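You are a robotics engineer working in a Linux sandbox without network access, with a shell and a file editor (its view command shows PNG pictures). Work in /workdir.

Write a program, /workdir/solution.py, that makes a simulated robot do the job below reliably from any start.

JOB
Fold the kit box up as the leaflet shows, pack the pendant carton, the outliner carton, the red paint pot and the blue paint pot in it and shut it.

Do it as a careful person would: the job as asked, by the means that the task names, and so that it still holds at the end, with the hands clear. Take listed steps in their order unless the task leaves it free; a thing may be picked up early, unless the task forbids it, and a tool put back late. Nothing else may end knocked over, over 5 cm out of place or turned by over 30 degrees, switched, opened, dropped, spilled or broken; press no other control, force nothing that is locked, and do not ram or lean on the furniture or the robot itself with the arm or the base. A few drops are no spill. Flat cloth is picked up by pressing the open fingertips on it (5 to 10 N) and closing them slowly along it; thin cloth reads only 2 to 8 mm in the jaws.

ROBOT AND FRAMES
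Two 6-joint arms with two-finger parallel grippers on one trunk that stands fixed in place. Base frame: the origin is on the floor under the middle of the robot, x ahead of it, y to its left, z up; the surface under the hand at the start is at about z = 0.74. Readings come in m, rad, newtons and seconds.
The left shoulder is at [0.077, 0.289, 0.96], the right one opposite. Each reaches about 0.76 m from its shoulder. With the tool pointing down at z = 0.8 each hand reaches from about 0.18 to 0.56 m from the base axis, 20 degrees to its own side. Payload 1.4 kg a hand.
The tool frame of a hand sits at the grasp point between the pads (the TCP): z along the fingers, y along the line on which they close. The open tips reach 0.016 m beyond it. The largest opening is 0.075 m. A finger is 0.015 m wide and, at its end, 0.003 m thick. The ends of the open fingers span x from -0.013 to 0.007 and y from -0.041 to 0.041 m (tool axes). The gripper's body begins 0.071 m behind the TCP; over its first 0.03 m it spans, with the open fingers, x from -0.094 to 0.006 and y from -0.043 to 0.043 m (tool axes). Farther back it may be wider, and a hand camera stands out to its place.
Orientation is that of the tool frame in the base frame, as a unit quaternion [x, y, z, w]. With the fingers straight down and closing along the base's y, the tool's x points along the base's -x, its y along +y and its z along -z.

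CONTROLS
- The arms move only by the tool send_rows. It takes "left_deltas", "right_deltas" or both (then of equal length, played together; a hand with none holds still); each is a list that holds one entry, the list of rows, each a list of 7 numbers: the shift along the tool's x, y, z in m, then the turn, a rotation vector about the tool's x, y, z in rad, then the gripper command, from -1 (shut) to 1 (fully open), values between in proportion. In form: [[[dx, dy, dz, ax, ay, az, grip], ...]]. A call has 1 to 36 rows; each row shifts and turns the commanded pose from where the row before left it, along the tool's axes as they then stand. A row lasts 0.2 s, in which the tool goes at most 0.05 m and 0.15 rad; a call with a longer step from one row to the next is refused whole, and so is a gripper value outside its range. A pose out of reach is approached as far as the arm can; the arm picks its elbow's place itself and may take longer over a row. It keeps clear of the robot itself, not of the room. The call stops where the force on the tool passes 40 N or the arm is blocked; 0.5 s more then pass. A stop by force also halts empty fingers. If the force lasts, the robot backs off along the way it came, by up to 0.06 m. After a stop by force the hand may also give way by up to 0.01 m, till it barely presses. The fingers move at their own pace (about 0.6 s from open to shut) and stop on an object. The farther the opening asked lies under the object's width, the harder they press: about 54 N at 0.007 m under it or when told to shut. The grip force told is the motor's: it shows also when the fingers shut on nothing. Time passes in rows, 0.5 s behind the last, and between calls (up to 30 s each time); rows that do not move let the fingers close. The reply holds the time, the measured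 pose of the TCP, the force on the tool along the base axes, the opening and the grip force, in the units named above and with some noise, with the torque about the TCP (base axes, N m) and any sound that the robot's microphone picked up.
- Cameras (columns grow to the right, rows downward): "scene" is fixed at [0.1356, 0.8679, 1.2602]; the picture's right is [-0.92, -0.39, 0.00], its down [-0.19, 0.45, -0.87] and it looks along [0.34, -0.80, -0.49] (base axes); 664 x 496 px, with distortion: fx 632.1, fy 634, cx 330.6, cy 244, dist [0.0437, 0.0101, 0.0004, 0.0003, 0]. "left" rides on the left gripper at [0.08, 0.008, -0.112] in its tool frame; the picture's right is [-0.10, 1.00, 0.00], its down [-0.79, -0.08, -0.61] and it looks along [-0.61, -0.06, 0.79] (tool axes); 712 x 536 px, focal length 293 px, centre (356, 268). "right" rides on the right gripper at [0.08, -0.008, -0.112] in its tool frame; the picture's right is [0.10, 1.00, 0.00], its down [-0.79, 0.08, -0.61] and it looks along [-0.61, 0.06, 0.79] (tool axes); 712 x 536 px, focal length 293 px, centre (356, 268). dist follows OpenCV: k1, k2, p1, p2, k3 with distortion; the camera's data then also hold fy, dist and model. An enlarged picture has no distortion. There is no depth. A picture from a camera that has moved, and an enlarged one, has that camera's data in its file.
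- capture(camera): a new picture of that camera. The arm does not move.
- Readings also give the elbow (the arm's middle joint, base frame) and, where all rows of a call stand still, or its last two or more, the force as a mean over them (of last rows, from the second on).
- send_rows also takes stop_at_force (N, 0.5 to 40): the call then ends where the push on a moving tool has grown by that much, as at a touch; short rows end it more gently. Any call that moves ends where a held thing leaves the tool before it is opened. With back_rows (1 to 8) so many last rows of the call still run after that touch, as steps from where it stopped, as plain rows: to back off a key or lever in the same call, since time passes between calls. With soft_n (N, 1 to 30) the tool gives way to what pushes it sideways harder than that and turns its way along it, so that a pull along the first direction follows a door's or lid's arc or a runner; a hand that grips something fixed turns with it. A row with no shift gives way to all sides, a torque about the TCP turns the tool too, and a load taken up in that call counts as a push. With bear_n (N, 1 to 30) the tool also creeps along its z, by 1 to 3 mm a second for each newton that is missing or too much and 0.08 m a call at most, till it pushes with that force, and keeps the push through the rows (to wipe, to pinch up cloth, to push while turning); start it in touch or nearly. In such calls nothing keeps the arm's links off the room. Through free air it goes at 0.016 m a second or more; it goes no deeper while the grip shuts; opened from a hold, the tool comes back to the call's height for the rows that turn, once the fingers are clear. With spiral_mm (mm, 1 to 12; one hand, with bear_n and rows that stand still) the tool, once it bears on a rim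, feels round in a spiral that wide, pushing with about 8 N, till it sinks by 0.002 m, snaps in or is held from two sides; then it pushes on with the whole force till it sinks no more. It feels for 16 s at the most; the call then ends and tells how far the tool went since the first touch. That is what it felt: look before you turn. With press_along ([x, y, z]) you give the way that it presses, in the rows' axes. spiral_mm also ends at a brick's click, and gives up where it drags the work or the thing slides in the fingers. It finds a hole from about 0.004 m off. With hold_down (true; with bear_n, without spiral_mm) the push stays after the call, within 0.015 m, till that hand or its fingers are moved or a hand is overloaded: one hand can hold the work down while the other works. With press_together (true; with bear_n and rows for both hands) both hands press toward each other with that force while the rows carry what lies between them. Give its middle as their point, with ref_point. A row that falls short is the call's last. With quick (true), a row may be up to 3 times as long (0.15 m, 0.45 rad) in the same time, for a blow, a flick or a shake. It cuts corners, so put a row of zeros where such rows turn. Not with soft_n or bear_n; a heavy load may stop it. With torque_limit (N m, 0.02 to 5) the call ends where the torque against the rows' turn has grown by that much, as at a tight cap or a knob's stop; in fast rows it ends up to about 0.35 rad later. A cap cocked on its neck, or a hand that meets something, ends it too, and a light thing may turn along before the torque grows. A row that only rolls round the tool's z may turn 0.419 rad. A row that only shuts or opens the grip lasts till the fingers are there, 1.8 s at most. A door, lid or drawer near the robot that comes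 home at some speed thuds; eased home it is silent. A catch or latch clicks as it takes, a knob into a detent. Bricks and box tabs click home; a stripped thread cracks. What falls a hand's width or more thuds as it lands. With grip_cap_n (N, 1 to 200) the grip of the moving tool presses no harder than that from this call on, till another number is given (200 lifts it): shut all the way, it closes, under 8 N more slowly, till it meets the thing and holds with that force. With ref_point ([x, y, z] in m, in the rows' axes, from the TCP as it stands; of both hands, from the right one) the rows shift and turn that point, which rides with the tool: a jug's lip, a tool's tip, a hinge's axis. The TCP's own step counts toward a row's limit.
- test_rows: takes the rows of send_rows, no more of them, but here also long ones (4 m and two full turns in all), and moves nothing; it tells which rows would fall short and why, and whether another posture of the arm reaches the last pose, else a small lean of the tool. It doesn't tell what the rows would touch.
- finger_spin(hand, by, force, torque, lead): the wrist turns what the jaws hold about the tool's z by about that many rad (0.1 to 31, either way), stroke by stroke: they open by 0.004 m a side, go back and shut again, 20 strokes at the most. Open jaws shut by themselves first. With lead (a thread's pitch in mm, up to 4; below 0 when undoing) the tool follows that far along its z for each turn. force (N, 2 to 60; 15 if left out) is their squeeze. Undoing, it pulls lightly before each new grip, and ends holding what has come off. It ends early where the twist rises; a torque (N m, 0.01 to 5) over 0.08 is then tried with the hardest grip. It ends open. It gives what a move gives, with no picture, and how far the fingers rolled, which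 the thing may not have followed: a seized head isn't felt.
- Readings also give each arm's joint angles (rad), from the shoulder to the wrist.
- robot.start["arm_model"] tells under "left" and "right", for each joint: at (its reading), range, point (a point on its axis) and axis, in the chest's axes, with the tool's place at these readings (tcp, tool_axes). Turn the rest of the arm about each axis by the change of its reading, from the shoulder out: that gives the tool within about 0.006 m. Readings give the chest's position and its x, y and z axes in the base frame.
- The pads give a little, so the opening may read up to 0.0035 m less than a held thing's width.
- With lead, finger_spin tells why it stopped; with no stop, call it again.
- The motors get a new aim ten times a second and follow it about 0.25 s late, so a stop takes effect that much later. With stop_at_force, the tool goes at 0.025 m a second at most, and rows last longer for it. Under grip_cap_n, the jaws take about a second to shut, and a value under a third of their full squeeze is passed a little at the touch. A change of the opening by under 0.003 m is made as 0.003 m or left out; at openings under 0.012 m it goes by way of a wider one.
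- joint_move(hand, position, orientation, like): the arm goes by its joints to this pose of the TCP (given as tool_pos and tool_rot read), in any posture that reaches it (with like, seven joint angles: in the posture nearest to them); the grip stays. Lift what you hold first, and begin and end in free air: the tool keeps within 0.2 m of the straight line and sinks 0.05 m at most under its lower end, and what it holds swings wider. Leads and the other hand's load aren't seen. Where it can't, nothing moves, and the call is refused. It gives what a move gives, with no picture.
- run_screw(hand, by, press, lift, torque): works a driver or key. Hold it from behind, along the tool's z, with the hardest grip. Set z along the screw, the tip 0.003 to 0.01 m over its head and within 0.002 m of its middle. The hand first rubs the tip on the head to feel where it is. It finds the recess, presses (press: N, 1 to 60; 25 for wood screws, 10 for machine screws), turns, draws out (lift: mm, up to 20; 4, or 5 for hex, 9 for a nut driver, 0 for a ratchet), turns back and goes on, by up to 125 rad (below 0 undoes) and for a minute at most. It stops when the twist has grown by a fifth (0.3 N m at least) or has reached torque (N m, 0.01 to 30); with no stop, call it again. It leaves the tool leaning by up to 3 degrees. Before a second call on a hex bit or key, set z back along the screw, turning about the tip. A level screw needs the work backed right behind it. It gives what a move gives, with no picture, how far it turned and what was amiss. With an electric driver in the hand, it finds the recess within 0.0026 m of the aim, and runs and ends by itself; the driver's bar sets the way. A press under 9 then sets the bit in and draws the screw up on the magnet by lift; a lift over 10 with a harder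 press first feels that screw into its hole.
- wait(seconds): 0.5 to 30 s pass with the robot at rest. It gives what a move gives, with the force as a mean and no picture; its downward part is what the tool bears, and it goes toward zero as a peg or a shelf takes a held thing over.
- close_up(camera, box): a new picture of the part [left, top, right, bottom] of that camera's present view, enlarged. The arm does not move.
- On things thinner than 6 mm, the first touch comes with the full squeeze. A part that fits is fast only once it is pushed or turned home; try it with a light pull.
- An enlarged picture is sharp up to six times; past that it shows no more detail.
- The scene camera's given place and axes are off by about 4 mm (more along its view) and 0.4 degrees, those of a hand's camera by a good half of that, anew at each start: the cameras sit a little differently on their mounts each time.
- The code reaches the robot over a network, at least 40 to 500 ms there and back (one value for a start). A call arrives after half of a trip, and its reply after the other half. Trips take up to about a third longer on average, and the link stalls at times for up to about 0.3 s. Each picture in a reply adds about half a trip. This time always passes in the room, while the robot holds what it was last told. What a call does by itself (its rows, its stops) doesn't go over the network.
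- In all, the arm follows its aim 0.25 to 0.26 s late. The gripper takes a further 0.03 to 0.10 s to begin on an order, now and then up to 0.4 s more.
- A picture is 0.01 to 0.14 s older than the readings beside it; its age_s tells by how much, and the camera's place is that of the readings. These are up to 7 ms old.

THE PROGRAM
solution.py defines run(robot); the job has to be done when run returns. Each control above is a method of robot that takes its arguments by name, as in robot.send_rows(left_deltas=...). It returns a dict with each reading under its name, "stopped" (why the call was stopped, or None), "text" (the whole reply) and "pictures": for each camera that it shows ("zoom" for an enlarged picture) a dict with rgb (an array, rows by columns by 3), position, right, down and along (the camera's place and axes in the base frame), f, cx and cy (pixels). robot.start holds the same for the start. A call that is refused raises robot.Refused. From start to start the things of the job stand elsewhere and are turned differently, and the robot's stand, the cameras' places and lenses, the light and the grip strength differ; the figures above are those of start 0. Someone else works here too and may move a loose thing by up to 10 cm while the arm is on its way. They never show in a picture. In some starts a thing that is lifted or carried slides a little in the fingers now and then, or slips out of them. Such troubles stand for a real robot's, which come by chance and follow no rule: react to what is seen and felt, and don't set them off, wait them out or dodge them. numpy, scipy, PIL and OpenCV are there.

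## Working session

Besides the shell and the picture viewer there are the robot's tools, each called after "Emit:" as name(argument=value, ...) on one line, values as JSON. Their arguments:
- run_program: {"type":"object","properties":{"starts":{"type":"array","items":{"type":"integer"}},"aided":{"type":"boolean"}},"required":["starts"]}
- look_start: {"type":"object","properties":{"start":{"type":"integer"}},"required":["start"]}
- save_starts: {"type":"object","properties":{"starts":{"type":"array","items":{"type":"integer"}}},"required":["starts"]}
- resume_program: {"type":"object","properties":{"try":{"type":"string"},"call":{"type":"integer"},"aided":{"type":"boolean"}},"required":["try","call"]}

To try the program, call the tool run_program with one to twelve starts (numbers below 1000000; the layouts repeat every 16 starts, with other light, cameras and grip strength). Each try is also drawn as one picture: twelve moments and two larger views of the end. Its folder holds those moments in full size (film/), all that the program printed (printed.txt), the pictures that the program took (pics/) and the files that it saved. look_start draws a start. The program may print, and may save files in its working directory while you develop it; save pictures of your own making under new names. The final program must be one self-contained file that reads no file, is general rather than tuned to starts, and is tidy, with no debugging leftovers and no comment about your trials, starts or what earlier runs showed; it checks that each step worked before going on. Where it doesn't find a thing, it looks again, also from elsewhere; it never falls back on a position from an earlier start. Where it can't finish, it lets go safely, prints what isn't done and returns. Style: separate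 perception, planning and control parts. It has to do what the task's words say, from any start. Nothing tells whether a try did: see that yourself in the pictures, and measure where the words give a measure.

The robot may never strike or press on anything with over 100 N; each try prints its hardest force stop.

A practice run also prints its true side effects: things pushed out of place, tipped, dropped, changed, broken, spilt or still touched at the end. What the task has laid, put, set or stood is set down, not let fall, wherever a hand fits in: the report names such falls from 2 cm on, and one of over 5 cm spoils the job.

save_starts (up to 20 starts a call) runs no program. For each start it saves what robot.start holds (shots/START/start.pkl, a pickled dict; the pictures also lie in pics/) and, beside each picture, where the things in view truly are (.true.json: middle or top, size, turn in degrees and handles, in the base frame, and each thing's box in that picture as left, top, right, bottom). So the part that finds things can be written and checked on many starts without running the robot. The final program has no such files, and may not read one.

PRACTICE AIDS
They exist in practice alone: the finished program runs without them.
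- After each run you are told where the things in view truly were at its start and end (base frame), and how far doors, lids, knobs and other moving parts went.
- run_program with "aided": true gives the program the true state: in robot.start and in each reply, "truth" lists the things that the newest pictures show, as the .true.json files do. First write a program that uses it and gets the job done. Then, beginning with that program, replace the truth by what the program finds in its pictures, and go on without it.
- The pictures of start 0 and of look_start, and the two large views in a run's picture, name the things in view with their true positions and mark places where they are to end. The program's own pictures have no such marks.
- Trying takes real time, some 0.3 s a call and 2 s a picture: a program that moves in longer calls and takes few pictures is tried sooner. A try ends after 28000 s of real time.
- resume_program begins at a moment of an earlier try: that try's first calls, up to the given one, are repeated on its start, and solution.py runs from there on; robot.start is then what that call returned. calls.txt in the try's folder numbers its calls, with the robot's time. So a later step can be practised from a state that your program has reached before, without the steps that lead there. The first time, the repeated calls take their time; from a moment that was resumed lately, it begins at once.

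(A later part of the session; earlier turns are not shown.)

```bash
cd /workdir; cat src/e_control.py | tail -n +401
```

```text
    def goal(self, roll, opening, grip=None, pressing=1.0):
        return Goal(self.foot, self.lever.turn(roll), self.lever.tip(opening), opening if grip is None else grip,
                    -pressing * self.lever.press * (Z + self.INWARD * self.lever.out), speed=8)

    def arrive(self):
        rig, lever = self.rig, self.lever
        rig.park(rig.other(self.hand))
        rig.travel(self.hand, Goal(lever.foot + STANDOFF * Z, lever.turn(0), lever.tip(MAX_OPENING), MAX_OPENING))
        rig.sight(self.hand, rig.room.box, lever.foot)

    def land(self, roll, inset):
        lever = self.lever
        foot = lever.fold.foot(self.rig.room.box, lever.place, inset)
        opening = min(lever.fold.span(self.angle, inset) + Fold.SLACK + 2, MAX_OPENING)
        self.hand.move(Goal(foot + STANDOFF * Z, lever.turn(roll), lever.tip(opening), opening))
        self.foot = self.hand.touch_down(foot, lever.press)
        self.press(roll, opening)

    def press(self, roll, opening, grip=None, cap=None):
        self.foot = vec(*self.foot[:2], self.hand.where(self.lever.tip(self.hand.opening))[2])
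        self.hand.move(self.goal(roll, opening, grip), grip_cap=cap)

    def leave(self, opening):
        self.hand.move(self.goal(0, opening, pressing=0), Goal(self.foot + (STANDOFF + 25) * Z, speed=12))

    def probe(self, opening):
        """Rolls the free finger down till the table holds it back. Gives the roll at which it just touches."""
        anchor, least = self.lever.tip(opening), np.inf
        for roll in np.arange(1.2, -8, -0.8):
            self.press(roll, opening)
            behind = self.hand.where(anchor * (1, -1, 1))[2] - self.hand.where(anchor)[2] - opening * sind(roll)
            least = min(least, behind)
            if behind > least + 1.3:
                break
        return roll + np.degrees((behind - least - 0.5) / opening)

    def bite(self, roll, span, cap):
        """Closes the jaws slowly on the edge. A free finger that sticks on the table is eased."""
        for eased in (0, 0.5, 1.0):
            steps = np.arange(self.hand.opening - 3.2, span - 14, -3.2)
            self.hand.move(*(self.goal(roll + eased, max(grip, span - 2), grip) for grip in steps), grip_cap=cap)
            if self.hand.opening < span + 4:
                break

    def one_pass(self):
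        """Gives the angle at which the panel should rest afterward."""
        hand, fold, angle = self.hand, self.lever.fold, self.angle
        inset, flat = fold.inset(angle), angle < 8
        rolls = (7, min(self.FIRST_ROLL, self.lever.most)) if flat else np.linspace(0, self.lever.most, 4)[1:]
        self.land(self.CLEAR if flat else 0.0, inset)
        wide, cap, rolled = hand.opening, self.BITE if flat else self.SQUEEZE, 0.0
        self.bite(self.probe(wide) if flat else 0.0, fold.span(angle, inset), cap)
        for roll in rolls:
            if hand.squeeze > 2 or not flat:
                self.press(roll, hand.opening - 3, max(hand.opening - (17 if flat else 13), fold.narrowest(roll, inset) - 4), cap)
                rolled = roll
        if rolled > 10:
            hand.wait(self.DWELL)
            hand.move(self.goal(rolled, hand.opening + 6), self.goal(rolled * 0.6, wide), self.goal(0, wide))
            angle = max(angle, rest_angle(angle + rolled))
        self.leave(wide)
        return angle

    def lift(self, wanted):
        """Passes till the panel rests at the wanted angle. Gives the angle."""
        rig, name = self.rig, self.lever.fold.name
        self.arrive()
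        for _ in range(5):
            before, after = self.angle, self.one_pass()
            rig.expect(rig.room.box.folded({name: after}), 4, 1.5)
            if after == before < 8 or not rig.confirm([rig.view(self.hand)], [name]) or not before + 3 < self.angle < wanted:
                break
        return self.angle

    def push_over(self):
        """Closes the jaws on a panel that is half up, till the free fingertip has pushed it far past square."""
        fold, most = self.lever.fold, self.lever.most
        inset, last = fold.far_inset, fold.last
        narrow = (CARD / 2 * (1 + cosd(last)) + inset * sind(last)) / sind(last - most) - fold.spare
        self.arrive()
        span = fold.span(self.angle, inset)
        self.land(2, inset)
        for share in np.linspace(0, 1, 6):
            self.press(2 + share * (most - 2), span - 3 + share * (narrow - span + 3), cap=fold.squeeze)
        self.hand.wait(self.LONG_DWELL)
        self.hand.move(self.goal(most * 0.7, narrow + 14), self.goal(most * 0.3, inset + 16), self.goal(2, inset + 28))
        self.leave(inset + 28)
        return rest_angle(last)


class Pushing:
    """One hand follows a path against the card's spring while the other keeps the blank in place."""

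    MOST = 11.0
    LEEWAY = 18.0  # how far the blank may slide

    def __init__(self, rig, plan):
        self.rig, self.plan, self.box = rig, plan, rig.room.box
        self.hand = rig.hands[plan.hand]
        self.holder = rig.other(self.hand)
        self.foot, self.shift, self.first_shift = None, np.zeros(3), np.zeros(3)

    def hold_down(self):
        rig, hold = self.rig, replace(self.plan.holder, grip=0.0)
        over = replace(hold, p=hold.p + STANDOFF * Z)
        rig.make_way(self.holder, swept_spheres(self.holder.arm, [over, hold]))
        rig.travel(self.holder, over)
        self.shift = rig.sight(self.holder, self.box, hold.p)
        self.holder.touch_down(hold.p + self.shift, HOLD)
        self.foot = self.holder.where() - self.shift

    def stop_with(self, path):
        """Sets the other hand's fingertips beside a wall, so that the box cannot slide that way."""
        self.rig.travel(self.holder, path[0])
        self.shift = self.rig.sight(self.holder, self.box, path[-1].p)
        self.holder.move(*(replace(goal, p=goal.p + self.shift, speed=8) for goal in path[1:]))
        self.holder.settle(path[-1].p + self.shift)
        self.foot = self.holder.where() - self.shift

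    def approach(self):
        first, second = self.plan.path[:2]
        self.rig.travel(self.hand, replace(first, p=first.p + self.shift))
        self.shift = self.first_shift = self.rig.sight(self.hand, self.box, second.p)
        self.foot = self.holder.where() - self.shift

    def slid(self):
        """How far the blank has moved, taking the other hand along."""
        if self.foot is not None:
            self.shift = (self.holder.where() - self.foot) * (1, 1, 0)
            if np.linalg.norm(self.shift - self.first_shift) > self.LEEWAY:
                raise Trouble("the box slides instead of folding")
        return self.shift

    def step(self, goal):
        pressing = goal.force.any()
        if pressing:
            self.hand.correct(self.MOST)
        else:
            self.hand.trim = self.hand.trim * 0.3
        self.hand.move(replace(goal, p=goal.p + self.slid(), speed=8 if pressing else 15))
        if goal.dwell:
            self.hand.wait(goal.dwell)

    def follow(self, goals):
        for goal in goals:
            self.step(goal)

    def let_go(self):
        self.foot = None
        self.rig.lift_off(self.holder)

    def run(self):
        self.hold_down()
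        self.approach()
        self.follow(self.plan.path[1:])
        self.let_go()


class Latching(Pushing):
    """One hand rolls the inner wall over and pinches it; the other presses on the wall's top till the tabs click."""

    PINCHED = 6.0, 12.0, 26.0  # openings with front wall, ear and inner wall in the jaws: least, snug, largest
    TRIALS = (22, 8), (28, 8), (28, 50), (28, 6), (32, 50), (32, 6)  # force on the top, and squeeze

    def __init__(self, rig, plan):
        super().__init__(rig, plan.roll)
        self.press, self.clicks = plan.press, rig.link.clicks

    @property
    def latched(self):
        return self.rig.link.clicks >= self.clicks + 2

    def squeeze(self, cap):
        """A hard pinch brings the tabs over their slots; a light one lets them slide down."""
        if self.hand.squeeze > cap + 6:
            self.hand.move(Goal(grip=self.hand.opening + 6), Goal())
        self.hand.move(Goal(grip=0), *[Goal()] * 5, grip_cap=cap)

    def pinch(self):
        """The ears stand proud of the wall, and the inner wall has to wedge them down."""
        least, snug, largest = self.PINCHED
        for number, cap in enumerate((30, 30, 50, 50, 50, 50, 50)):
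            if number > 2 and self.hand.opening < snug:
                break
            self.hand.trim = self.hand.trim * (0.4 if self.hand.opening < largest else 1.0)
            self.hand.move(replace(self.plan.path[-1], p=self.plan.path[-1].p + self.slid()), *[Goal()] * 8, grip_cap=cap)
        self.hand.trim, pinched = np.zeros(6), least < self.hand.opening < largest
        if self.hand.opening < snug:
            self.squeeze(8)
        return pinched

    def press_home(self):
        rig, presser = self.rig, self.holder
        rig.expect(self.box.folded(ROLLED).moved(*(self.box.origin + self.slid())[:2], self.box.yaw), 4, 2)
        self.let_go()
        rig.travel(presser, replace(self.press, p=self.press.p + self.shift + STANDOFF * Z, grip=0.0))
        rig.take_in(rig.view(presser))
        foot = presser.touch_down(rig.room.box.at(*self.box.local(self.press.p)), 6)
        for force, cap in self.TRIALS:
            if not self.latched:
                presser.move(Goal(foot, force=-force * Z))
                self.squeeze(cap)
        presser.move(Goal(foot))

    def run(self):
        """Gives the angles that the creases should have afterward."""
        self.hold_down()
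        self.approach()
        self.follow(self.plan.path[1:-1])
        pinched = self.pinch()
        if pinched and not self.latched:
            self.press_home()
        self.hand.move(Goal(grip=36 if self.latched else MAX_OPENING), *[Goal()] * 3, grip_cap=20)
        self.rig.lift_off(self.hand)
        self.let_go()
        return LATCHED if self.latched else {"front": 52, "top": 25 if pinched else 8, "inner": 72 if pinched else 62}


class Closing:
    """Carries out a plan for shutting the lid."""

    def __init__(self, rig, plan):
        self.rig, self.plan, self.box = rig, plan, rig.room.box
        self.rear, self.fore = Pushing(rig, plan.over), Pushing(rig, plan.tuck)

    def measure(self, angles):
        """Gives the view, after the box was fitted to it."""
        rig = self.rig
        rig.expect(rig.room.box.folded(angles), 7, 3)
        view = rig.view(self.fore.hand)
        if not rig.confirm([view], ("lid", "flap")):
            raise Trouble("the lid is not to be seen as it should be")
        return view

    def bend_flap(self):
        """Gives the box once the flap's edge hangs over its inside."""
        room, self.fore.shift = self.rig.room, np.zeros(3)
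        self.measure({"back": 90, "lid": AJAR})
        strokes = self.plan.flap_strokes(room.box)
        for limit in (-67, -69, -71):
            self.fore.follow(strokes)
            view = self.measure({"flap": 265 - room.box.angles["back"] - room.box.angles["lid"]})
            box = room.box.folded({"flap": measure_flap(view, room.box)})
            if flap_edge(box)[0] > limit:
                return box
            strokes = self.plan.flap_strokes(box)[-1:]
        self.fore.follow(self.plan.back_off.path[-1:])
        raise Trouble("the flap does not go in")

    def run(self):
        rig, plan, rear, fore = self.rig, self.plan, self.rear, self.fore
        rig.park(rear.hand)
        rear.stop_with(plan.stop.path)
        rear.approach()
        rear.follow(plan.over.path[1:])
        fore.shift, rear.foot = rear.shift, None
        fore.follow(plan.back_off.path)
        box = self.bend_flap()
        shift, astray = box.at(0, -70, 0) - self.box.at(0, -70, 0), rear.hand.where() - plan.over.path[-1].p
        for angle, lower, tuck in zip(LOWERING, plan.lower.path, plan.tuck.path):
            rear.step(lower)
            fore.shift = shift + (rear.hand.where() - lower.p - astray) * (1, 1, 0)
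            if angle > box.angles["lid"] - 3:
                fore.step(tuck)
        rear.step(plan.lower.path[-1])
        fore.follow(plan.press.path)
        fore.let_go()


def slide_box(rig, plan):
    """Takes the blank by a raised side and slides it to another place."""
    hand, path = rig.hands[plan.hand], plan.path
    rig.park(rig.other(hand))
    rig.travel(hand, path[0])
    shift = rig.sight(hand, rig.room.box, path[1].p)
    hand.move(*(replace(goal, p=goal.p + shift) for goal in path[1:4]), grip_cap=20)
    hand.move(*path[4:-2])
    hand.move(Goal(hand.where()), Goal(grip=path[-1].grip))
    hand.move(Goal(hand.where() + path[-1].p - path[-2].p))


def pull_item(rig, plan, item):
    hand, (over, top, end) = rig.hands[plan.hand], plan.path
    shift = rig.check_item(rig.view_from_above(item.origin), item).origin - item.origin
    rig.park(rig.other(hand))
    rig.travel(hand, replace(over, p=over.p + shift))
    foot = hand.touch_down(top.p + shift, PULL)
    hand.move(Goal(foot + end.p - top.p, force=-PULL * Z, speed=5), Goal(force=-PULL * Z))
    item = rig.room.items[item.name] = replace(item, origin=item.origin + shift + (hand.where() - foot) * (1, 1, 0))
    hand.move(Goal(hand.where() + STANDOFF * Z, speed=8))
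    rig.check_item(rig.view_from_above(item.origin), item, 25)


class Carrying:
    """Takes an item and sets it down elsewhere."""

    SQUEEZE = 16.0

    def __init__(self, rig, plan):
        self.rig, self.plan, self.hand = rig, plan, rig.hands[plan.hand]
        self.above = HOVER + 25 * (plan.target.origin[2] > TABLE or plan.item.origin[2] > TABLE)

    @property
    def holding(self):
        return abs(self.hand.opening - self.plan.width) < 7 and self.hand.grip == 0

    def check_hold(self):
        if not self.holding:
            raise Trouble(f"the {self.plan.item.name} is not in the jaws")

    def take(self):
        """Gives the item as it stood."""
        rig, plan, hand = self.rig, self.plan, self.hand
        rig.park(rig.other(hand))
        rig.travel(hand, plan.goal(plan.item, self.above, 16))
        item = rig.check_item(rig.view(hand), plan.item)
        hand.move(plan.goal(item, 35))
        hand.lower_to(plan.goal(item).p, 25, 0)
        hand.move(Goal(grip=0), *[Goal()] * 4, grip_cap=self.SQUEEZE)
        self.check_hold()
        del rig.room.items[item.name]
        return item

    def bring(self, target):
        """Gives the target as it is seen from over it."""
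        rig, plan, hand = self.rig, self.plan, self.hand
        self.check_hold()
        rig.travel(hand, replace(plan.goal(target, self.above), grip=0.0), 45.0)
        self.check_hold()
        if target.origin[2] == TABLE:
            return target
        held = replace(target, origin=hand.where() - plan.height * Z)
        shift = rig.sight(hand, rig.room.box, target.origin, [np.vstack([held.rim(0), held.rim(held.size[2])])])
        return replace(target, origin=target.origin + shift)

    def set_down(self, target):
        hand, goal = self.hand, self.plan.goal(target)
        hand.move(replace(goal, p=goal.p + self.above * Z))
        hand.settle(goal.p)
        hand.lower_to(goal.p, 30, 5)
        self.check_hold()
        hand.move(Goal(grip=self.plan.width + 8), Goal(), Goal())
        hand.move(Goal(hand.aimed()[0] + (self.above + 5) * Z, speed=10))
        self.rig.check_item(self.rig.view(hand), target)

    def run(self):
        source = self.take()
        try:
            self.hand.move(self.plan.goal(source, self.above))
            self.set_down(self.bring(self.plan.target))
        except Trouble:
            if self.holding:
                self.hand.move(Goal(vec(*self.hand.where()[:2], self.plan.goal(source, self.above).p[2]), speed=10))
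                self.set_down(self.bring(source))
            raise
```

```bash
cd /workdir; cat src/c_perception.py
```

```text
# ======================================================================================
# Perception
# ======================================================================================

COARSE = 4  # pixels to one pixel of a coarse picture


def hand_hulls(opening):
    """Sets of points in the tool frame whose hulls cover what the camera sees of its own hand."""
    def section(side, height, back, thickness):
        return block_points((6, back), (side * opening / 2, side * (opening / 2 + thickness)), (TIP[2] - height,))

    sections = (0, -7, 3), (25, -28, 6), (48, -52, 15), (74, -88, 25)
    wide = opening / 2 + 24
    return ([np.vstack([section(side, *a), section(side, *b)]) for side in (1, -1) for a, b in zip(sections, sections[1:])]
            + [block_points((-94, 6), (-wide, wide), (-57, -70)), block_points((-94, 6), (-45, 45), (-70, -92)),
               block_points((-75, -8), (-34, 34), (-90, -150))])


@dataclass
class Camera:
    eye: np.ndarray
    axes: np.ndarray
    focal: float
    centre: np.ndarray

    def local(self, points):
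        return (points - self.eye) @ self.axes

    def project(self, points):
        local = self.local(points)
        return local[..., :2] / np.maximum(local[..., 2:], 12.0) * self.focal + self.centre

    def onto_level(self, pixels, z):
        rays = np.column_stack([(pixels - self.centre) / self.focal, np.ones(len(pixels))]) @ self.axes.T
        return self.eye + rays * (z - self.eye[2]) / np.minimum(rays[:, 2:], -1e-3)

    def canvas(self, shrink=1):
        return np.zeros((round(2 * self.centre[1] / shrink), round(2 * self.centre[0] / shrink)), np.uint8)

    def cover(self, hulls, shrink=1):
        """Mask of the pixels that the hulls of sets of points cover."""
        mask = self.canvas(shrink)
        for points in hulls:
            if self.local(points)[:, 2].max() > 20:
                cv2.fillConvexPoly(mask, cv2.convexHull(np.int32(self.project(points) / shrink)), 1)
        return mask


def look_up(image, pixels, outside=0.0):
    """The image's values at pixels (an array of rows of them)."""
    if not pixels.size:
        return np.zeros(pixels.shape[:-1] + image.shape[2:])
    return cv2.remap(image, np.float32(pixels), None, cv2.INTER_LINEAR, borderValue=(outside,) * 3)


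def brownness(rgb):
    red, green, blue = np.moveaxis(rgb, -1, 0)
    return np.minimum(red - blue, 1.9 * (green - blue)) / (red + blue + 12)


def free_pixels(camera, hulls):
    return np.float32(1 - cv2.dilate(camera.cover(hulls), np.ones((17, 17), np.uint8)))


def hulls_of_arm(arm, q, opening):
    p, R = arm.true_pose(q)
    cube = block_points(*[(-0.9, 0.9)] * 3)
    return ([p + hull @ R.T for hull in hand_hulls(opening)]
            + [middle + radius * cube for middle, radius in zip(*arm.spheres(q, opening)) if radius > 11])


class View:
    """A picture of a hand's camera, and what its colours tell."""

    def __init__(self, arm, opening, picture, obstacles=()):
        R = camera_axes(picture) @ arm.lens_turn.T
        self.arm, self.opening, self.q = arm, opening, arm.joints(np.array(picture["position"]) * 1e3 - R @ arm.lens, R)
        p, R = arm.true_pose(self.q)
        own = [p + hull @ R.T for hull in hand_hulls(opening)]
        beam = block_points(np.linspace(-100, BEAM_FRONT - 8, 4), np.linspace(-430, 430, 12), (775, BEAM_TOP))
        self.free = free_pixels(self.camera(), [*own, beam, *obstacles])
        body = picture["rgb"][-110:-10, 290:420].mean((0, 1))  # the hand's body has no colour
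        self.rgb = cv2.GaussianBlur(np.float32(picture["rgb"] * (body.mean() / body)), (0, 0), 0.7)
        self.light = np.log(self.rgb.min(-1) + 8)
        self.light -= np.median(self.light[self.free > 0])

    @cached_property
    def shows(self):
        """For some kinds of surface, an image that is 1 where they show and -1 elsewhere."""
        red, green, blue = np.moveaxis(self.rgb, -1, 0)
        brown = brownness(cv2.GaussianBlur(self.rgb, (0, 0), 1.5))
        kinds = {"card": (brown - 0.15) / 0.07,
                 "table": (np.maximum(-brown, brown - 0.11) - 0.04) / 0.04,
                 "red": ((red - np.maximum(green, blue)) / (red + 10) - 0.45) / 0.15,
                 "blue": ((blue - red) / (blue + 10) - 0.46) / 0.12,
                 "green": ((green - np.maximum(red, blue)) / (green + 30) - 0.18) / 0.2}
        return {kind: np.clip(image, -1, 1) * self.free for kind, image in kinds.items()} | {"light": self.light}

    @cached_property
    def flutes(self):
        red = self.rgb[..., 0]
        filled = cv2.morphologyEx(red, cv2.MORPH_CLOSE, np.ones((13, 13), np.uint8))
        return cv2.GaussianBlur(np.maximum((filled - red) / (filled + 10) - 0.12, 0), (0, 0), 1.2) * self.free

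    @cached_property
    def near_flutes(self):
        return cv2.dilate(cv2.GaussianBlur(self.flutes, (0, 0), 1.5), np.ones((5, 5), np.uint8))

    @cached_property
    def coarse_card(self):
        return cv2.resize(self.shows["card"], None, fx=1 / COARSE, fy=1 / COARSE, interpolation=cv2.INTER_AREA)

    def camera(self, errors=None):
        return Camera(*self.arm.camera_pose(self.q, errors), self.arm.focal, self.arm.centre)


# --- The box's edges as a camera sees them ---------------------------------------------

class Rims:
    """Points along the outlines of all panels, in the flat blank."""

    STEP = 4.0

    def __init__(self):
        rows = []
        for index, panel in enumerate(PANELS.values()):
            corners = np.array(panel.outline, float)
            for a, b in zip(corners, np.roll(corners, -1, 0)):
                count, along = max(int(np.linalg.norm(b - a) / self.STEP), 1), unit(b - a)
                rows += [(*a + (b - a) * k / count, along[1], -along[0], index, k > 0) for k in range(count)]
        rows = np.array(rows)
        self.points, self.outward, self.panel, self.straight = rows[:, :2], rows[:, 2:4], np.int32(rows[:, 4]), rows[:, 5] > 0
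        beyond = self.points + self.outward
        cut = ~np.any([inside_polygon(panel.outline, beyond) for panel in PANELS.values()], 0)
        self.fluted = cut & self.straight & (np.abs(self.outward[:, 0]) > 0.8)  # these cuts show the dark flutes
        self.starts = np.flatnonzero(np.diff(self.panel)) + 1
        self.low, self.high = (np.array([end(panel.outline, 0) for panel in PANELS.values()]) for end in (np.min, np.max))
        self.hangs_on = np.array([[name in family(crease) for crease in CREASES] for name in PANELS])[self.panel]

    def of(self, names):
        return self.hangs_on[:, [CREASES.index(name) for name in names]].any(1)


RIMS = Rims()


class Outline:
    """The rims of a box in a camera's picture."""

    def __init__(self, box, camera):
        self.box, self.camera = box, camera
        self.turns, self.shifts = (np.array(each) for each in zip(*box.frames().values()))
        R = self.turns[RIMS.panel]
        self.middle = apply(R[..., :2], RIMS.points) + self.shifts[RIMS.panel]
        self.outward, self.normal = apply(R[..., :2], RIMS.outward), R[..., 2]
        self.toward = unit(camera.eye - self.middle)
        self.facing = (self.toward * self.outward).sum(1)

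    def mask(self, shrink):
        mask = self.camera.canvas(shrink)
        for face in (CARD / 2, -CARD / 2):
            pixels = np.clip(self.camera.project(self.middle + face * self.normal), -9e3, 9e3)
            for polygon in np.split(np.int32(((pixels + 0.5) / shrink - 0.5) * 16), RIMS.starts):
                cv2.fillPoly(mask, [polygon], 1, shift=4)
        return mask

    def marks(self, points, chosen):
        """For chosen points: index, place, pixel, outward normal in the picture, pixels a mm along the rim."""
        index = np.flatnonzero(chosen & (self.camera.local(points)[:, 2] > 40))
        points, project = points[index], self.camera.project
        pixels = project(points)
        along = project(points + np.cross(self.normal[index], self.outward[index])) - pixels
        normals = unit(along[:, ::-1] * (1, -1) + 1e-9)
        normals *= np.sign(((pixels - project(self.middle[index] - 3 * self.outward[index])) * normals).sum(1))[:, None]
        return index, points, pixels, normals, along

    def borders(self):
        """Marks on the rims that border on the background."""
        side = -np.sign((self.toward * self.normal).sum(1) * self.facing)
        marks = self.marks(self.middle + CARD / 2 * side[:, None] * self.normal, RIMS.straight)
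        beyond = (marks[2][:, None] + vec(4, 8)[:, None] * marks[3][:, None] - 0.5) / 2
        clear = look_up(np.float32(self.mask(2)), beyond, 1.0).max(1) < 0.5
        return [each[clear] for each in marks]

    def flutes(self):
        """Marks on the fluted cuts that show."""
        marks = self.marks(self.middle, RIMS.fluted & (self.facing > 0.3))
        point = (marks[1][None] + 0.6 * self.outward[marks[0]] - self.shifts[:, None]) @ self.turns
        eye = (self.camera.eye - self.shifts)[:, None] @ self.turns
        crossed = point[..., 2] * eye[..., 2] < 0
        hit = (point + (eye - point) * (point[..., 2] / np.where(crossed, point[..., 2] - eye[..., 2], 1))[..., None])[..., :2]
        blocked = crossed & (hit > RIMS.low[:, None] - 1).all(-1) & (hit < RIMS.high[:, None] + 1).all(-1)
        blocked[RIMS.panel[marks[0]], np.arange(len(marks[0]))] = False
        return [each[~blocked.any(0)] for each in marks]


def sweep_across(image, pixels, normals, along, offsets):
    """The image's values across rims, each averaged over a flute's period along its rim."""
    across = pixels[:, None] + offsets[:, None] * normals[:, None]
    return np.mean([look_up(image, across + step * along[:, None]) for step in (-2.8, -0.9, 0.9, 2.8)], 0)


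def strongest(strength, offsets, radius):
    """For each row, the offset of the peak and its height. Near peaks are preferred."""
    rows = np.arange(len(strength))[:, None]
    peak = np.argmax(strength * np.exp(-0.5 * (offsets / radius) ** 2), 1)[:, None]
    near = np.clip(peak + np.arange(-3, 4), 0, len(offsets) - 1)
    weights = np.maximum(strength[rows, near] - 0.5 * strength[rows, peak], 0) + 1e-9
    return (offsets[near] * weights).sum(1) / weights.sum(1), strength[rows, peak][:, 0]


def find_borders(view, marks, radius):
    """How far along their normals the card ends; nan where it doesn't."""
    offsets = np.arange(-radius - 3, radius + 3.1, 0.5)
    brown = brownness(sweep_across(view.rgb, *marks[2:], offsets))
    free = sweep_across(view.free, *marks[2:], offsets) > 0.99
    fall = (brown[:, :-6] - brown[:, 6:]) * ((brown[:, :-6] > 0.14) & (brown[:, 6:] < 0.17) & free[:, :-6] & free[:, 6:])
    offset, strength = strongest(fall, offsets[3:-3], radius)
    return np.where(strength > 0.1, offset, np.nan)


def find_flutes(view, marks, radius):
    offsets = np.arange(-radius, radius + 0.1, 0.5)
    offset, strength = strongest(sweep_across(view.flutes, *marks[2:], offsets), offsets, radius)
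    return np.where(strength > 0.05, offset, np.nan)


def in_sight(free, marks):
    seen = look_up(free, marks[2][:, None] + vec(-1, 1)[:, None] * marks[3][:, None]).min(1) > 0.99
    return [each[seen] for each in marks]


def agreement(view, box, camera):
    """How well a box explains a picture, roughly in mm^2."""
    outline = Outline(box, camera)
    pixel = COARSE * np.linalg.norm(camera.eye - box.origin) / camera.focal
    marks = in_sight(view.free, outline.flutes())
    dark = look_up(view.near_flutes, marks[2][None])[0]
    return (outline.mask(COARSE) * view.coarse_card).sum() * pixel ** 2 + 30 * np.clip((dark - 0.04) / 0.04, -1, 1).sum()


def measure_flap(view, box):
    """The angle of the flap, from its rim against the dark inside of the box."""
    rim = RIMS.of(["flap"]) & (RIMS.outward[:, 1] > -0.5) & RIMS.straight
    across = RIMS.points[rim] + vec(-2, 3)[:, None, None] * RIMS.outward[rim]
    tone = np.log(np.minimum(view.rgb[..., 0], 1.3 * view.rgb[..., 1]) + 10)

    def contrast(angle):
        R, t = box.folded({"flap": angle}).frames()["flap"]
        pixels = view.camera().project(across @ R[:, :2].T + t - CARD / 2 * R[:, 2])
        return np.mean(np.clip(np.subtract(*look_up(tone, pixels)), -0.2, 0.7) * look_up(view.free, pixels).min(0))

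    angles = np.arange(60, 136)
    contrasts = np.array([contrast(angle) for angle in angles])
    return np.median(angles[contrasts >= contrasts.max() - 0.04])


def find_fingertips(view):
    """Pairs of a point of the tool and its pixel, for those open fingertips that stand out clearly."""
    camera, (p, R) = view.camera(), view.arm.true_pose(view.q)
    light, found = np.log(view.rgb.mean(-1) + 8), []
    shifts = np.stack(np.meshgrid(*[np.arange(-14, 14.1, 0.25)] * 2), -1)
    for side in (1, -1) if view.opening > 30 else ():
        def pixel(thickness, height, x=6.0):
            return camera.project(p + R @ (TIP + vec(x, side * (view.opening / 2 + thickness), -height)))

        def contrast(marks, outward):
            return np.mean([np.minimum(look_up(light, mark + shifts + outward) - look_up(light, mark + shifts - outward), 0.9)
                            for mark in marks], 0)

        across = unit(pixel(1, 0) - pixel(0, 0))
        heights = (3, 5, 7, 9, 11)
        edges = np.array([contrast([pixel(0, 0, x) for x in (3, 1, -1, -3, -5)], -across),
                          contrast([pixel(3 + 0.12 * height, height) for height in heights], across),
                          contrast([pixel(thickness, 0) for thickness in (1, 1.5, 2)], vec(0, -1))])
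        best = np.argmax(np.maximum(edges, 0).prod(0))
        if edges.reshape(3, -1)[:, best].min() > 0.15:
            found.append((TIP + vec(6, side * (view.opening / 2 + 1.5), 0), pixel(1.5, 0) + shifts.reshape(-1, 2)[best]))
    return found


class Tracker:
    """Kalman filter over the box's place, the angles of its creases and the errors of both arms."""

    PLACE, ANGLES = np.arange(3), 3 + np.arange(len(CREASES))
    ERRORS = {name: 3 + len(CREASES) + i * len(Arm.ERROR_SPREAD) + np.arange(len(Arm.ERROR_SPREAD)) for i, name in enumerate(HANDS)}
    ENOUGH, SURE, CLEAR = 0.6, 0.8, 0.9  # shares of the outline that a picture confirms
    RADII = 45, 32, 24, 16, 10, 8, 6, 5, 4, 3  # pixels within which edges are sought

    def __init__(self, arms):
        self.arms = arms
        spread = np.r_[np.ones(3), np.full(len(CREASES), 0.2), Arm.ERROR_SPREAD, Arm.ERROR_SPREAD]
        self.state, self.covariance = np.zeros(len(spread)), np.diag(spread ** 2)
        for name, arm in arms.items():  # the readings are about right in front of each shoulder
            place = vec(350, -300, 850) * arm.mirror
            q = arm.joints(place, DOWN)
            slopes = np.zeros((3, len(spread)))
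            slopes[:, self.ERRORS[name]] = self.camera_slopes(lambda errors: arm.true_pose(q, errors), arm.errors)[:3]
            self.adopt(*self.solve(self.state, slopes, place - 3 * Z - arm.true_pose(q)[0], 1 / vec(3, 3, 8) ** 2))

    def adopt(self, state, covariance):
        self.state, self.covariance = state, covariance
        for name, arm in self.arms.items():
            arm.errors = state[self.ERRORS[name]]

    def box(self, state=None):
        state = self.state if state is None else state
        return Box(turn(Z, state[2]), vec(*state[:2], TABLE), dict(zip(["base"] + CREASES, [0.0, *state[self.ANGLES]])))

    def angles(self, names):
        return self.ANGLES[np.array([CREASES.index(name) for name in names], int)]

    def reset(self, index, values, spread):
        state, covariance = self.state.copy(), self.covariance.copy()
        covariance[index], covariance[:, index] = 0, 0
        state[index], covariance[index, index] = values, np.square(spread)
        self.adopt(state, covariance)

    def forget_posture(self, hand):
        self.reset(self.ERRORS[hand][Arm.LOCAL], 0, Arm.ERROR_SPREAD[Arm.LOCAL])

    def expect(self, box, shift=8.0, swivel=3.0):
        """The box has been handled, and should now be like this."""
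        angles = np.array([box.angles[name] for name in CREASES])
        self.reset(self.PLACE, (*box.origin[:2], box.yaw), (shift, shift, swivel))
        fixed = np.isin(CREASES, list(LATCHED)) & box.latched
        self.reset(self.ANGLES, angles, np.where(fixed, 0.4, np.interp(angles, (4, 20), (0.4, max(swivel, 3.0)))))

    @staticmethod
    def camera_slopes(pose, errors):
        """How a pose shifts and turns with each of the arm's errors."""
        p, R = pose(errors + np.vstack([np.zeros(len(errors)), np.diag(Arm.ERROR_SPREAD * 1e-3)]))
        return (np.column_stack([p[1:] - p[0], log_rot(R[1:] @ R[0].T)]) / (Arm.ERROR_SPREAD[:, None] * 1e-3)).T

    def solve(self, state, slopes, misses, weights):
        """The state and its covariance after measurements that miss their values at this state."""
        inverse = np.linalg.inv(self.covariance)
        covariance = np.linalg.inv(inverse + slopes.T @ (slopes * weights[:, None]))
        return state + covariance @ (slopes.T @ (weights * misses) + inverse @ (self.state - state)), covariance

    def slopes(self, outline, marks, hand, camera_slopes):
        """How the marks move along their normals with each part of the state, and how far they may be off."""
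        index, points, _, normals, _ = marks
        camera, box = outline.camera, outline.box
        local = camera.local(points)
        scale = camera.focal / local[:, 2]
        pull = np.column_stack([normals, -(normals * local[:, :2]).sum(1) / local[:, 2]]) * scale[:, None] @ camera.axes.T
        moment = np.cross(points, pull)
        pivots, axes = box.hinges()
        slopes = np.zeros((len(index), len(self.state)))
        slopes[:, :2] = pull[:, :2]
        slopes[:, 2] = np.radians(moment[:, 2] - np.cross(box.origin, pull)[:, 2])
        slopes[:, self.ANGLES] = np.radians(moment @ axes.T - pull @ np.cross(axes, pivots).T) * RIMS.hangs_on[index]
        slopes[:, self.ERRORS[hand]] = -np.column_stack([pull, moment - np.cross(camera.eye, pull)]) @ camera_slopes
        return slopes, 0.8 + 0.7 * scale

    def fit(self, view, state, radii, ignored=()):
        """Fits the state to a picture, searching ever closer. Also tells for each mark on the outline if it was met."""
        hand, covariance = view.arm.name, self.covariance
        for radius in radii:
            errors = state[self.ERRORS[hand]]
            outline = Outline(self.box(state), view.camera(errors))
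            camera_slopes = self.camera_slopes(lambda e: view.arm.camera_pose(view.q, e), errors)
            parts = []
            for marks, find, doubt in ((outline.borders(), find_borders, 1.0), (outline.flutes(), find_flutes, 2.5)):
                marks = in_sight(view.free, [each[~RIMS.of(ignored)[marks[0]]] for each in marks])
                if len(marks[0]) and (find is find_borders or radius <= 8):
                    slopes, noise = self.slopes(outline, marks, hand, camera_slopes)
                    parts.append((slopes, doubt * noise, find(view, marks, radius), np.full(len(noise), find is find_borders)))
            if not parts:
                return state, covariance, np.zeros(0, bool)
            slopes, noise, misses, border = (np.concatenate(each) for each in zip(*parts))
            found, misses, better = ~np.isnan(misses), np.nan_to_num(misses), state
            for width in (1.0, 0.5, 0.25, 0.25):
                left = misses - slopes @ (better - state)
                weights = found / (1 + (left / (width * radius + 0.5)) ** 2) ** 2 / (noise * max(radius / 4, 1)) ** 2
                better, covariance = self.solve(state, slopes, misses, weights)
            state = better
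        return state, covariance, (found & (np.abs(left) < noise))[border]

    def see_fingertips(self, views):
        """Tells where the camera sits on the hand, from views with fully open jaws."""
        arm, sightings = views[0].arm, [each for view in views for each in find_fingertips(view)]
        for side in (1, -1):
            points, pixels = (np.array([each[i] for each in sightings if each[0][1] * side > 0]) for i in (0, 1))
            agreeing = [np.linalg.norm(pixels - pixel, axis=1) < 1.5 for pixel in pixels]
            if max(map(sum, agreeing), default=0) < 2:
                continue
            chosen = max(agreeing, key=sum)
            errors = arm.errors + np.vstack([0 * arm.errors, np.diag(Arm.ERROR_SPREAD * 1e-3)])
            seen = np.array([Camera(*arm.lens_pose(each), arm.focal, arm.centre).project(points[chosen].mean(0)) for each in errors])
            slopes = np.zeros((2, len(self.state)))
            slopes[:, self.ERRORS[arm.name]] = (seen[1:] - seen[0]).T / (Arm.ERROR_SPREAD * 1e-3)
            self.adopt(*self.solve(self.state, slopes, pixels[chosen].mean(0) - seen[0], np.full(2, 3.0)))

    def scan(self, views, loose):
        """Guesses at the angles of creases that may have any: those that explain the pictures best, and a rival."""
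        fitted = []
        for view in views:
            self.forget_posture(view.arm.name)
            state = self.fit(view, self.state, self.RADII[:-3], loose)[0]
            fitted.append((view, self.box(state), view.camera(state[self.ERRORS[view.arm.name]])))
        angles = {name: self.box().angles[name] for name in loose}

        def worth(name, angle):
            return (sum(agreement(view, box.folded(angles | {name: angle}), camera) for view, box, camera in fitted)
                    - 5 * min(abs(angle - self.box().angles[name]), 35))

        for name in (*loose, *loose[-2::-1]):
            ranked = sorted(np.r_[angles[name], 0:max(angles[name], 97):6], key=partial(worth, name), reverse=True)
            angles[name] = ranked[0]
        bumps = [angle for i, angle in enumerate(ranked) if i and np.abs(np.array(ranked[:i]) - angle).min() > 6.1]
        return [angles] + [angles | {loose[0]: angle} for angle in bumps[:1]]

    def explain(self, views, loose=()):
        """Takes pictures in; where they fit badly, other guesses and another order are tried.
        Gives the two best shares of the outline that they confirm."""
        guesses = self.scan(views, loose) if loose else [{}]
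        before, best = (self.state, self.covariance), (-np.inf,)
        for order, guess in itertools.product((1, -1)[:len(views)], guesses):
            self.adopt(*before)
            self.reset(self.angles(guess), list(guess.values()), 7.0)
            shares, worth = [], -400.0 * (guess is not guesses[0])
            for view in views[::order]:
                shares.append(self.see(view, 45) or 0)
                worth += agreement(view, self.box(), view.camera()) + 15e3 * shares[-1]
            best = max(best, (worth, sorted(shares)[-2:], self.state, self.covariance), key=lambda outcome: outcome[0])
            if best[1][0] >= self.CLEAR:
                break
        self.adopt(*best[2:])
        return best[1]

    def see(self, view, radius=24):
        """Takes a picture in, if the box can be fitted to it. Gives the share of the box's outline that was met,
        or None if too little of it is in sight."""
        self.forget_posture(view.arm.name)
        state, covariance, met = self.fit(view, self.state, [each for each in self.RADII if each <= radius])
        share = met.mean() if len(met) >= 40 else None
        if share and share >= self.ENOUGH:
            self.adopt(state, covariance)
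        return share

    def foresee(self, hand, q, free, wanted):
        """How unsure the wanted parts of the state would be after a picture from these joint angles."""
        arm = self.arms[hand]
        outline = Outline(self.box(), Camera(*arm.camera_pose(q), arm.focal, arm.centre))
        camera_slopes = self.camera_slopes(lambda errors: arm.camera_pose(q, errors), arm.errors)
        information = np.linalg.inv(self.covariance)
        for marks, doubt in ((outline.borders(), 1.0), (outline.flutes(), 4.0)):
            slopes, noise = self.slopes(outline, in_sight(free, marks), hand, camera_slopes)
            information += slopes.T @ (slopes / (doubt * noise[:, None]) ** 2)
        return np.linalg.slogdet(np.linalg.inv(information)[np.ix_(wanted, wanted)])[1]


# --- Finding things in maps of the table -----------------------------------------------

class Survey:
    """Maps of level planes, made of some views."""

    def __init__(self, views, middle=(450, 0), half=(550, 800), cell=5.0):
        self.views, self.cell = views, cell
        self.grid = np.stack(np.meshgrid(*(m + np.arange(-h, h, cell) for m, h in zip(middle, half)), indexing="ij"), -1)

    def points(self, z):
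        return np.dstack([self.grid, np.full(self.grid.shape[:2], z)])

    def map(self, kind, z):
        """The mean of what the views show at each cell; near views count more."""
        points, total, weight = self.points(z), 0.0, 1e-6
        for view in self.views:
            camera = view.camera()
            pixels, local = camera.project(points), camera.local(points)
            seen = (look_up(view.free, pixels) > 0.99) * (local[..., 2] > 40) * (400 / np.linalg.norm(local, axis=-1)) ** 3
            total, weight = total + seen * look_up(view.shows[kind], pixels), weight + seen
        return np.float32(total / weight)

    def match(self, parts, yaws, allowed=True):
        """The origin and yaw at which a pattern scores best, and its score. A part of the pattern is a map and
        points (x, y); it scores the map's mean over them."""
        reach = int(max(np.linalg.norm(points[:, :2], axis=1).max() for _, points in parts) / self.cell) + 2
        best = (-np.inf, None, 0.0)
        for yaw in yaws:
            total = np.where(allowed, 0.0, -9.0)
            for image, points in parts:
                pattern = np.zeros((2 * reach + 1,) * 2, np.float32)
                cells = np.int32(np.round(points[:, :2] @ turn(Z, yaw)[:2, :2].T / self.cell)) + reach
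                np.add.at(pattern, tuple(cells.T), 1 / len(points))
                total = total + cv2.filter2D(image, -1, pattern, borderType=cv2.BORDER_CONSTANT)
            if total.max() > best[0]:
                best = (total.max(), vec(*self.grid.reshape(-1, 2)[total.argmax()], TABLE), yaw)
        return best[1], best[2], best[0]


def patch(x0, x1, y0, y1, step=4.0):
    return block_points(np.arange(x0 + step / 2, x1, step), np.arange(y0 + step / 2, y1, step), (0,))


def find_table(views):
    survey = Survey(views)
    top = survey.map("table", TABLE)
    inside = np.vstack([patch(0, 25, 0, 900), patch(0, 400, 0, 25)])
    outside = np.vstack([patch(-25, 0, -25, 900), patch(0, 400, -25, 0)])
    origin, yaw, score = survey.match([(top, inside), (-top, outside)], np.arange(-70, 71, 2))
    return Table(origin, yaw) if score > 0.5 else None


def find_leaflet(views, table):
    survey, half = Survey(views), Leaflet.WIDTH / 2
    top = survey.map("table", TABLE)
    ends = np.vstack([patch(-10, 10, y, y + 25) for y in (half + 5, -half - 30)])
    parts = [(-top, patch(0, 15, -half, half)), (top, patch(-15, 0, -half, half)), (top / 2, ends)]
    origin, yaw, score = survey.match(parts, table.yaw + np.arange(-50, 51, 2), table.support(survey.points(TABLE)) > 150)
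    return Leaflet(origin, yaw) if score > 1.0 else None


def locate_box(views, box, swivel):
    """Searches the whole table for a box that is folded like this one, and turned by no more than swivel."""
    survey, points = Survey(views), box.moved(0, 0, 0).cloud()
    levels = 25 * np.round((points[:, 2] - TABLE) / 25)
    parts = [(survey.map("card", TABLE + level) * np.float32(np.mean(levels == level)), points[levels == level])
             for level in set(levels)]
    origin, yaw, score = survey.match(parts, box.yaw + np.arange(-swivel, swivel, 4))
    return box.moved(*origin[:2], yaw) if score > 0.25 else None


def item_pattern(survey, item, z, band):
    """The rim of the label or lid of an item that stands at height z, inside and outside."""
    (length, width, height), grid = item.size, patch(-60, 60, -60, 60, survey.cell / 2)
    if item.label:
        shift = (width - item.label) / 2 * bool(item.colour)
        beyond = (np.abs(grid[:, :2] - (0, shift)) - (length / 2, item.label / 2)).max(1)
        image = survey.map("light", z + height)
    else:
        beyond = np.linalg.norm(grid, axis=1) - length / 2
        image = survey.map(item.colour, z + height - 3) / 2
    parts = [(image, grid[(beyond < 0) & (beyond > -band)]), (-image, grid[(beyond > 0) & (beyond < band)])]
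    if item.label and item.colour:
        stripe = patch(-length / 2, length / 2, -width / 2, width / 2 - item.label, survey.cell / 2)
        parts.append((survey.map(item.colour, z + height) * 0.3, stripe))
    return parts


def measure_item(view, item, doubt=15):
    """The item's exact place, if the view shows it about where it is thought to be."""
    survey = Survey([view], item.origin[:2], (doubt + 56,) * 2, 1.0)
    near = np.linalg.norm(survey.grid - item.origin[:2], axis=-1) < doubt
    yaws = item.yaw + np.arange(-16, 17, 2) if item.label else [0]
    origin, yaw, score = survey.match(item_pattern(survey, item, item.origin[2], 3), yaws, near)
    return replace(item, origin=vec(*origin[:2], item.origin[2]), yaw=yaw) if score > 0.4 else None


def find_item(views, item, possible):
    """Searches the places that are possible."""
    survey = Survey(views, (430, 0), (350, 600), 3.0)
    yaws = range(-180, 180, 10) if item.label else [0]
    origin, yaw, score = survey.match(item_pattern(survey, item, TABLE, 7), yaws, possible(survey.points(TABLE)))
    return replace(item, origin=origin, yaw=yaw) if score > 0.3 else None
```

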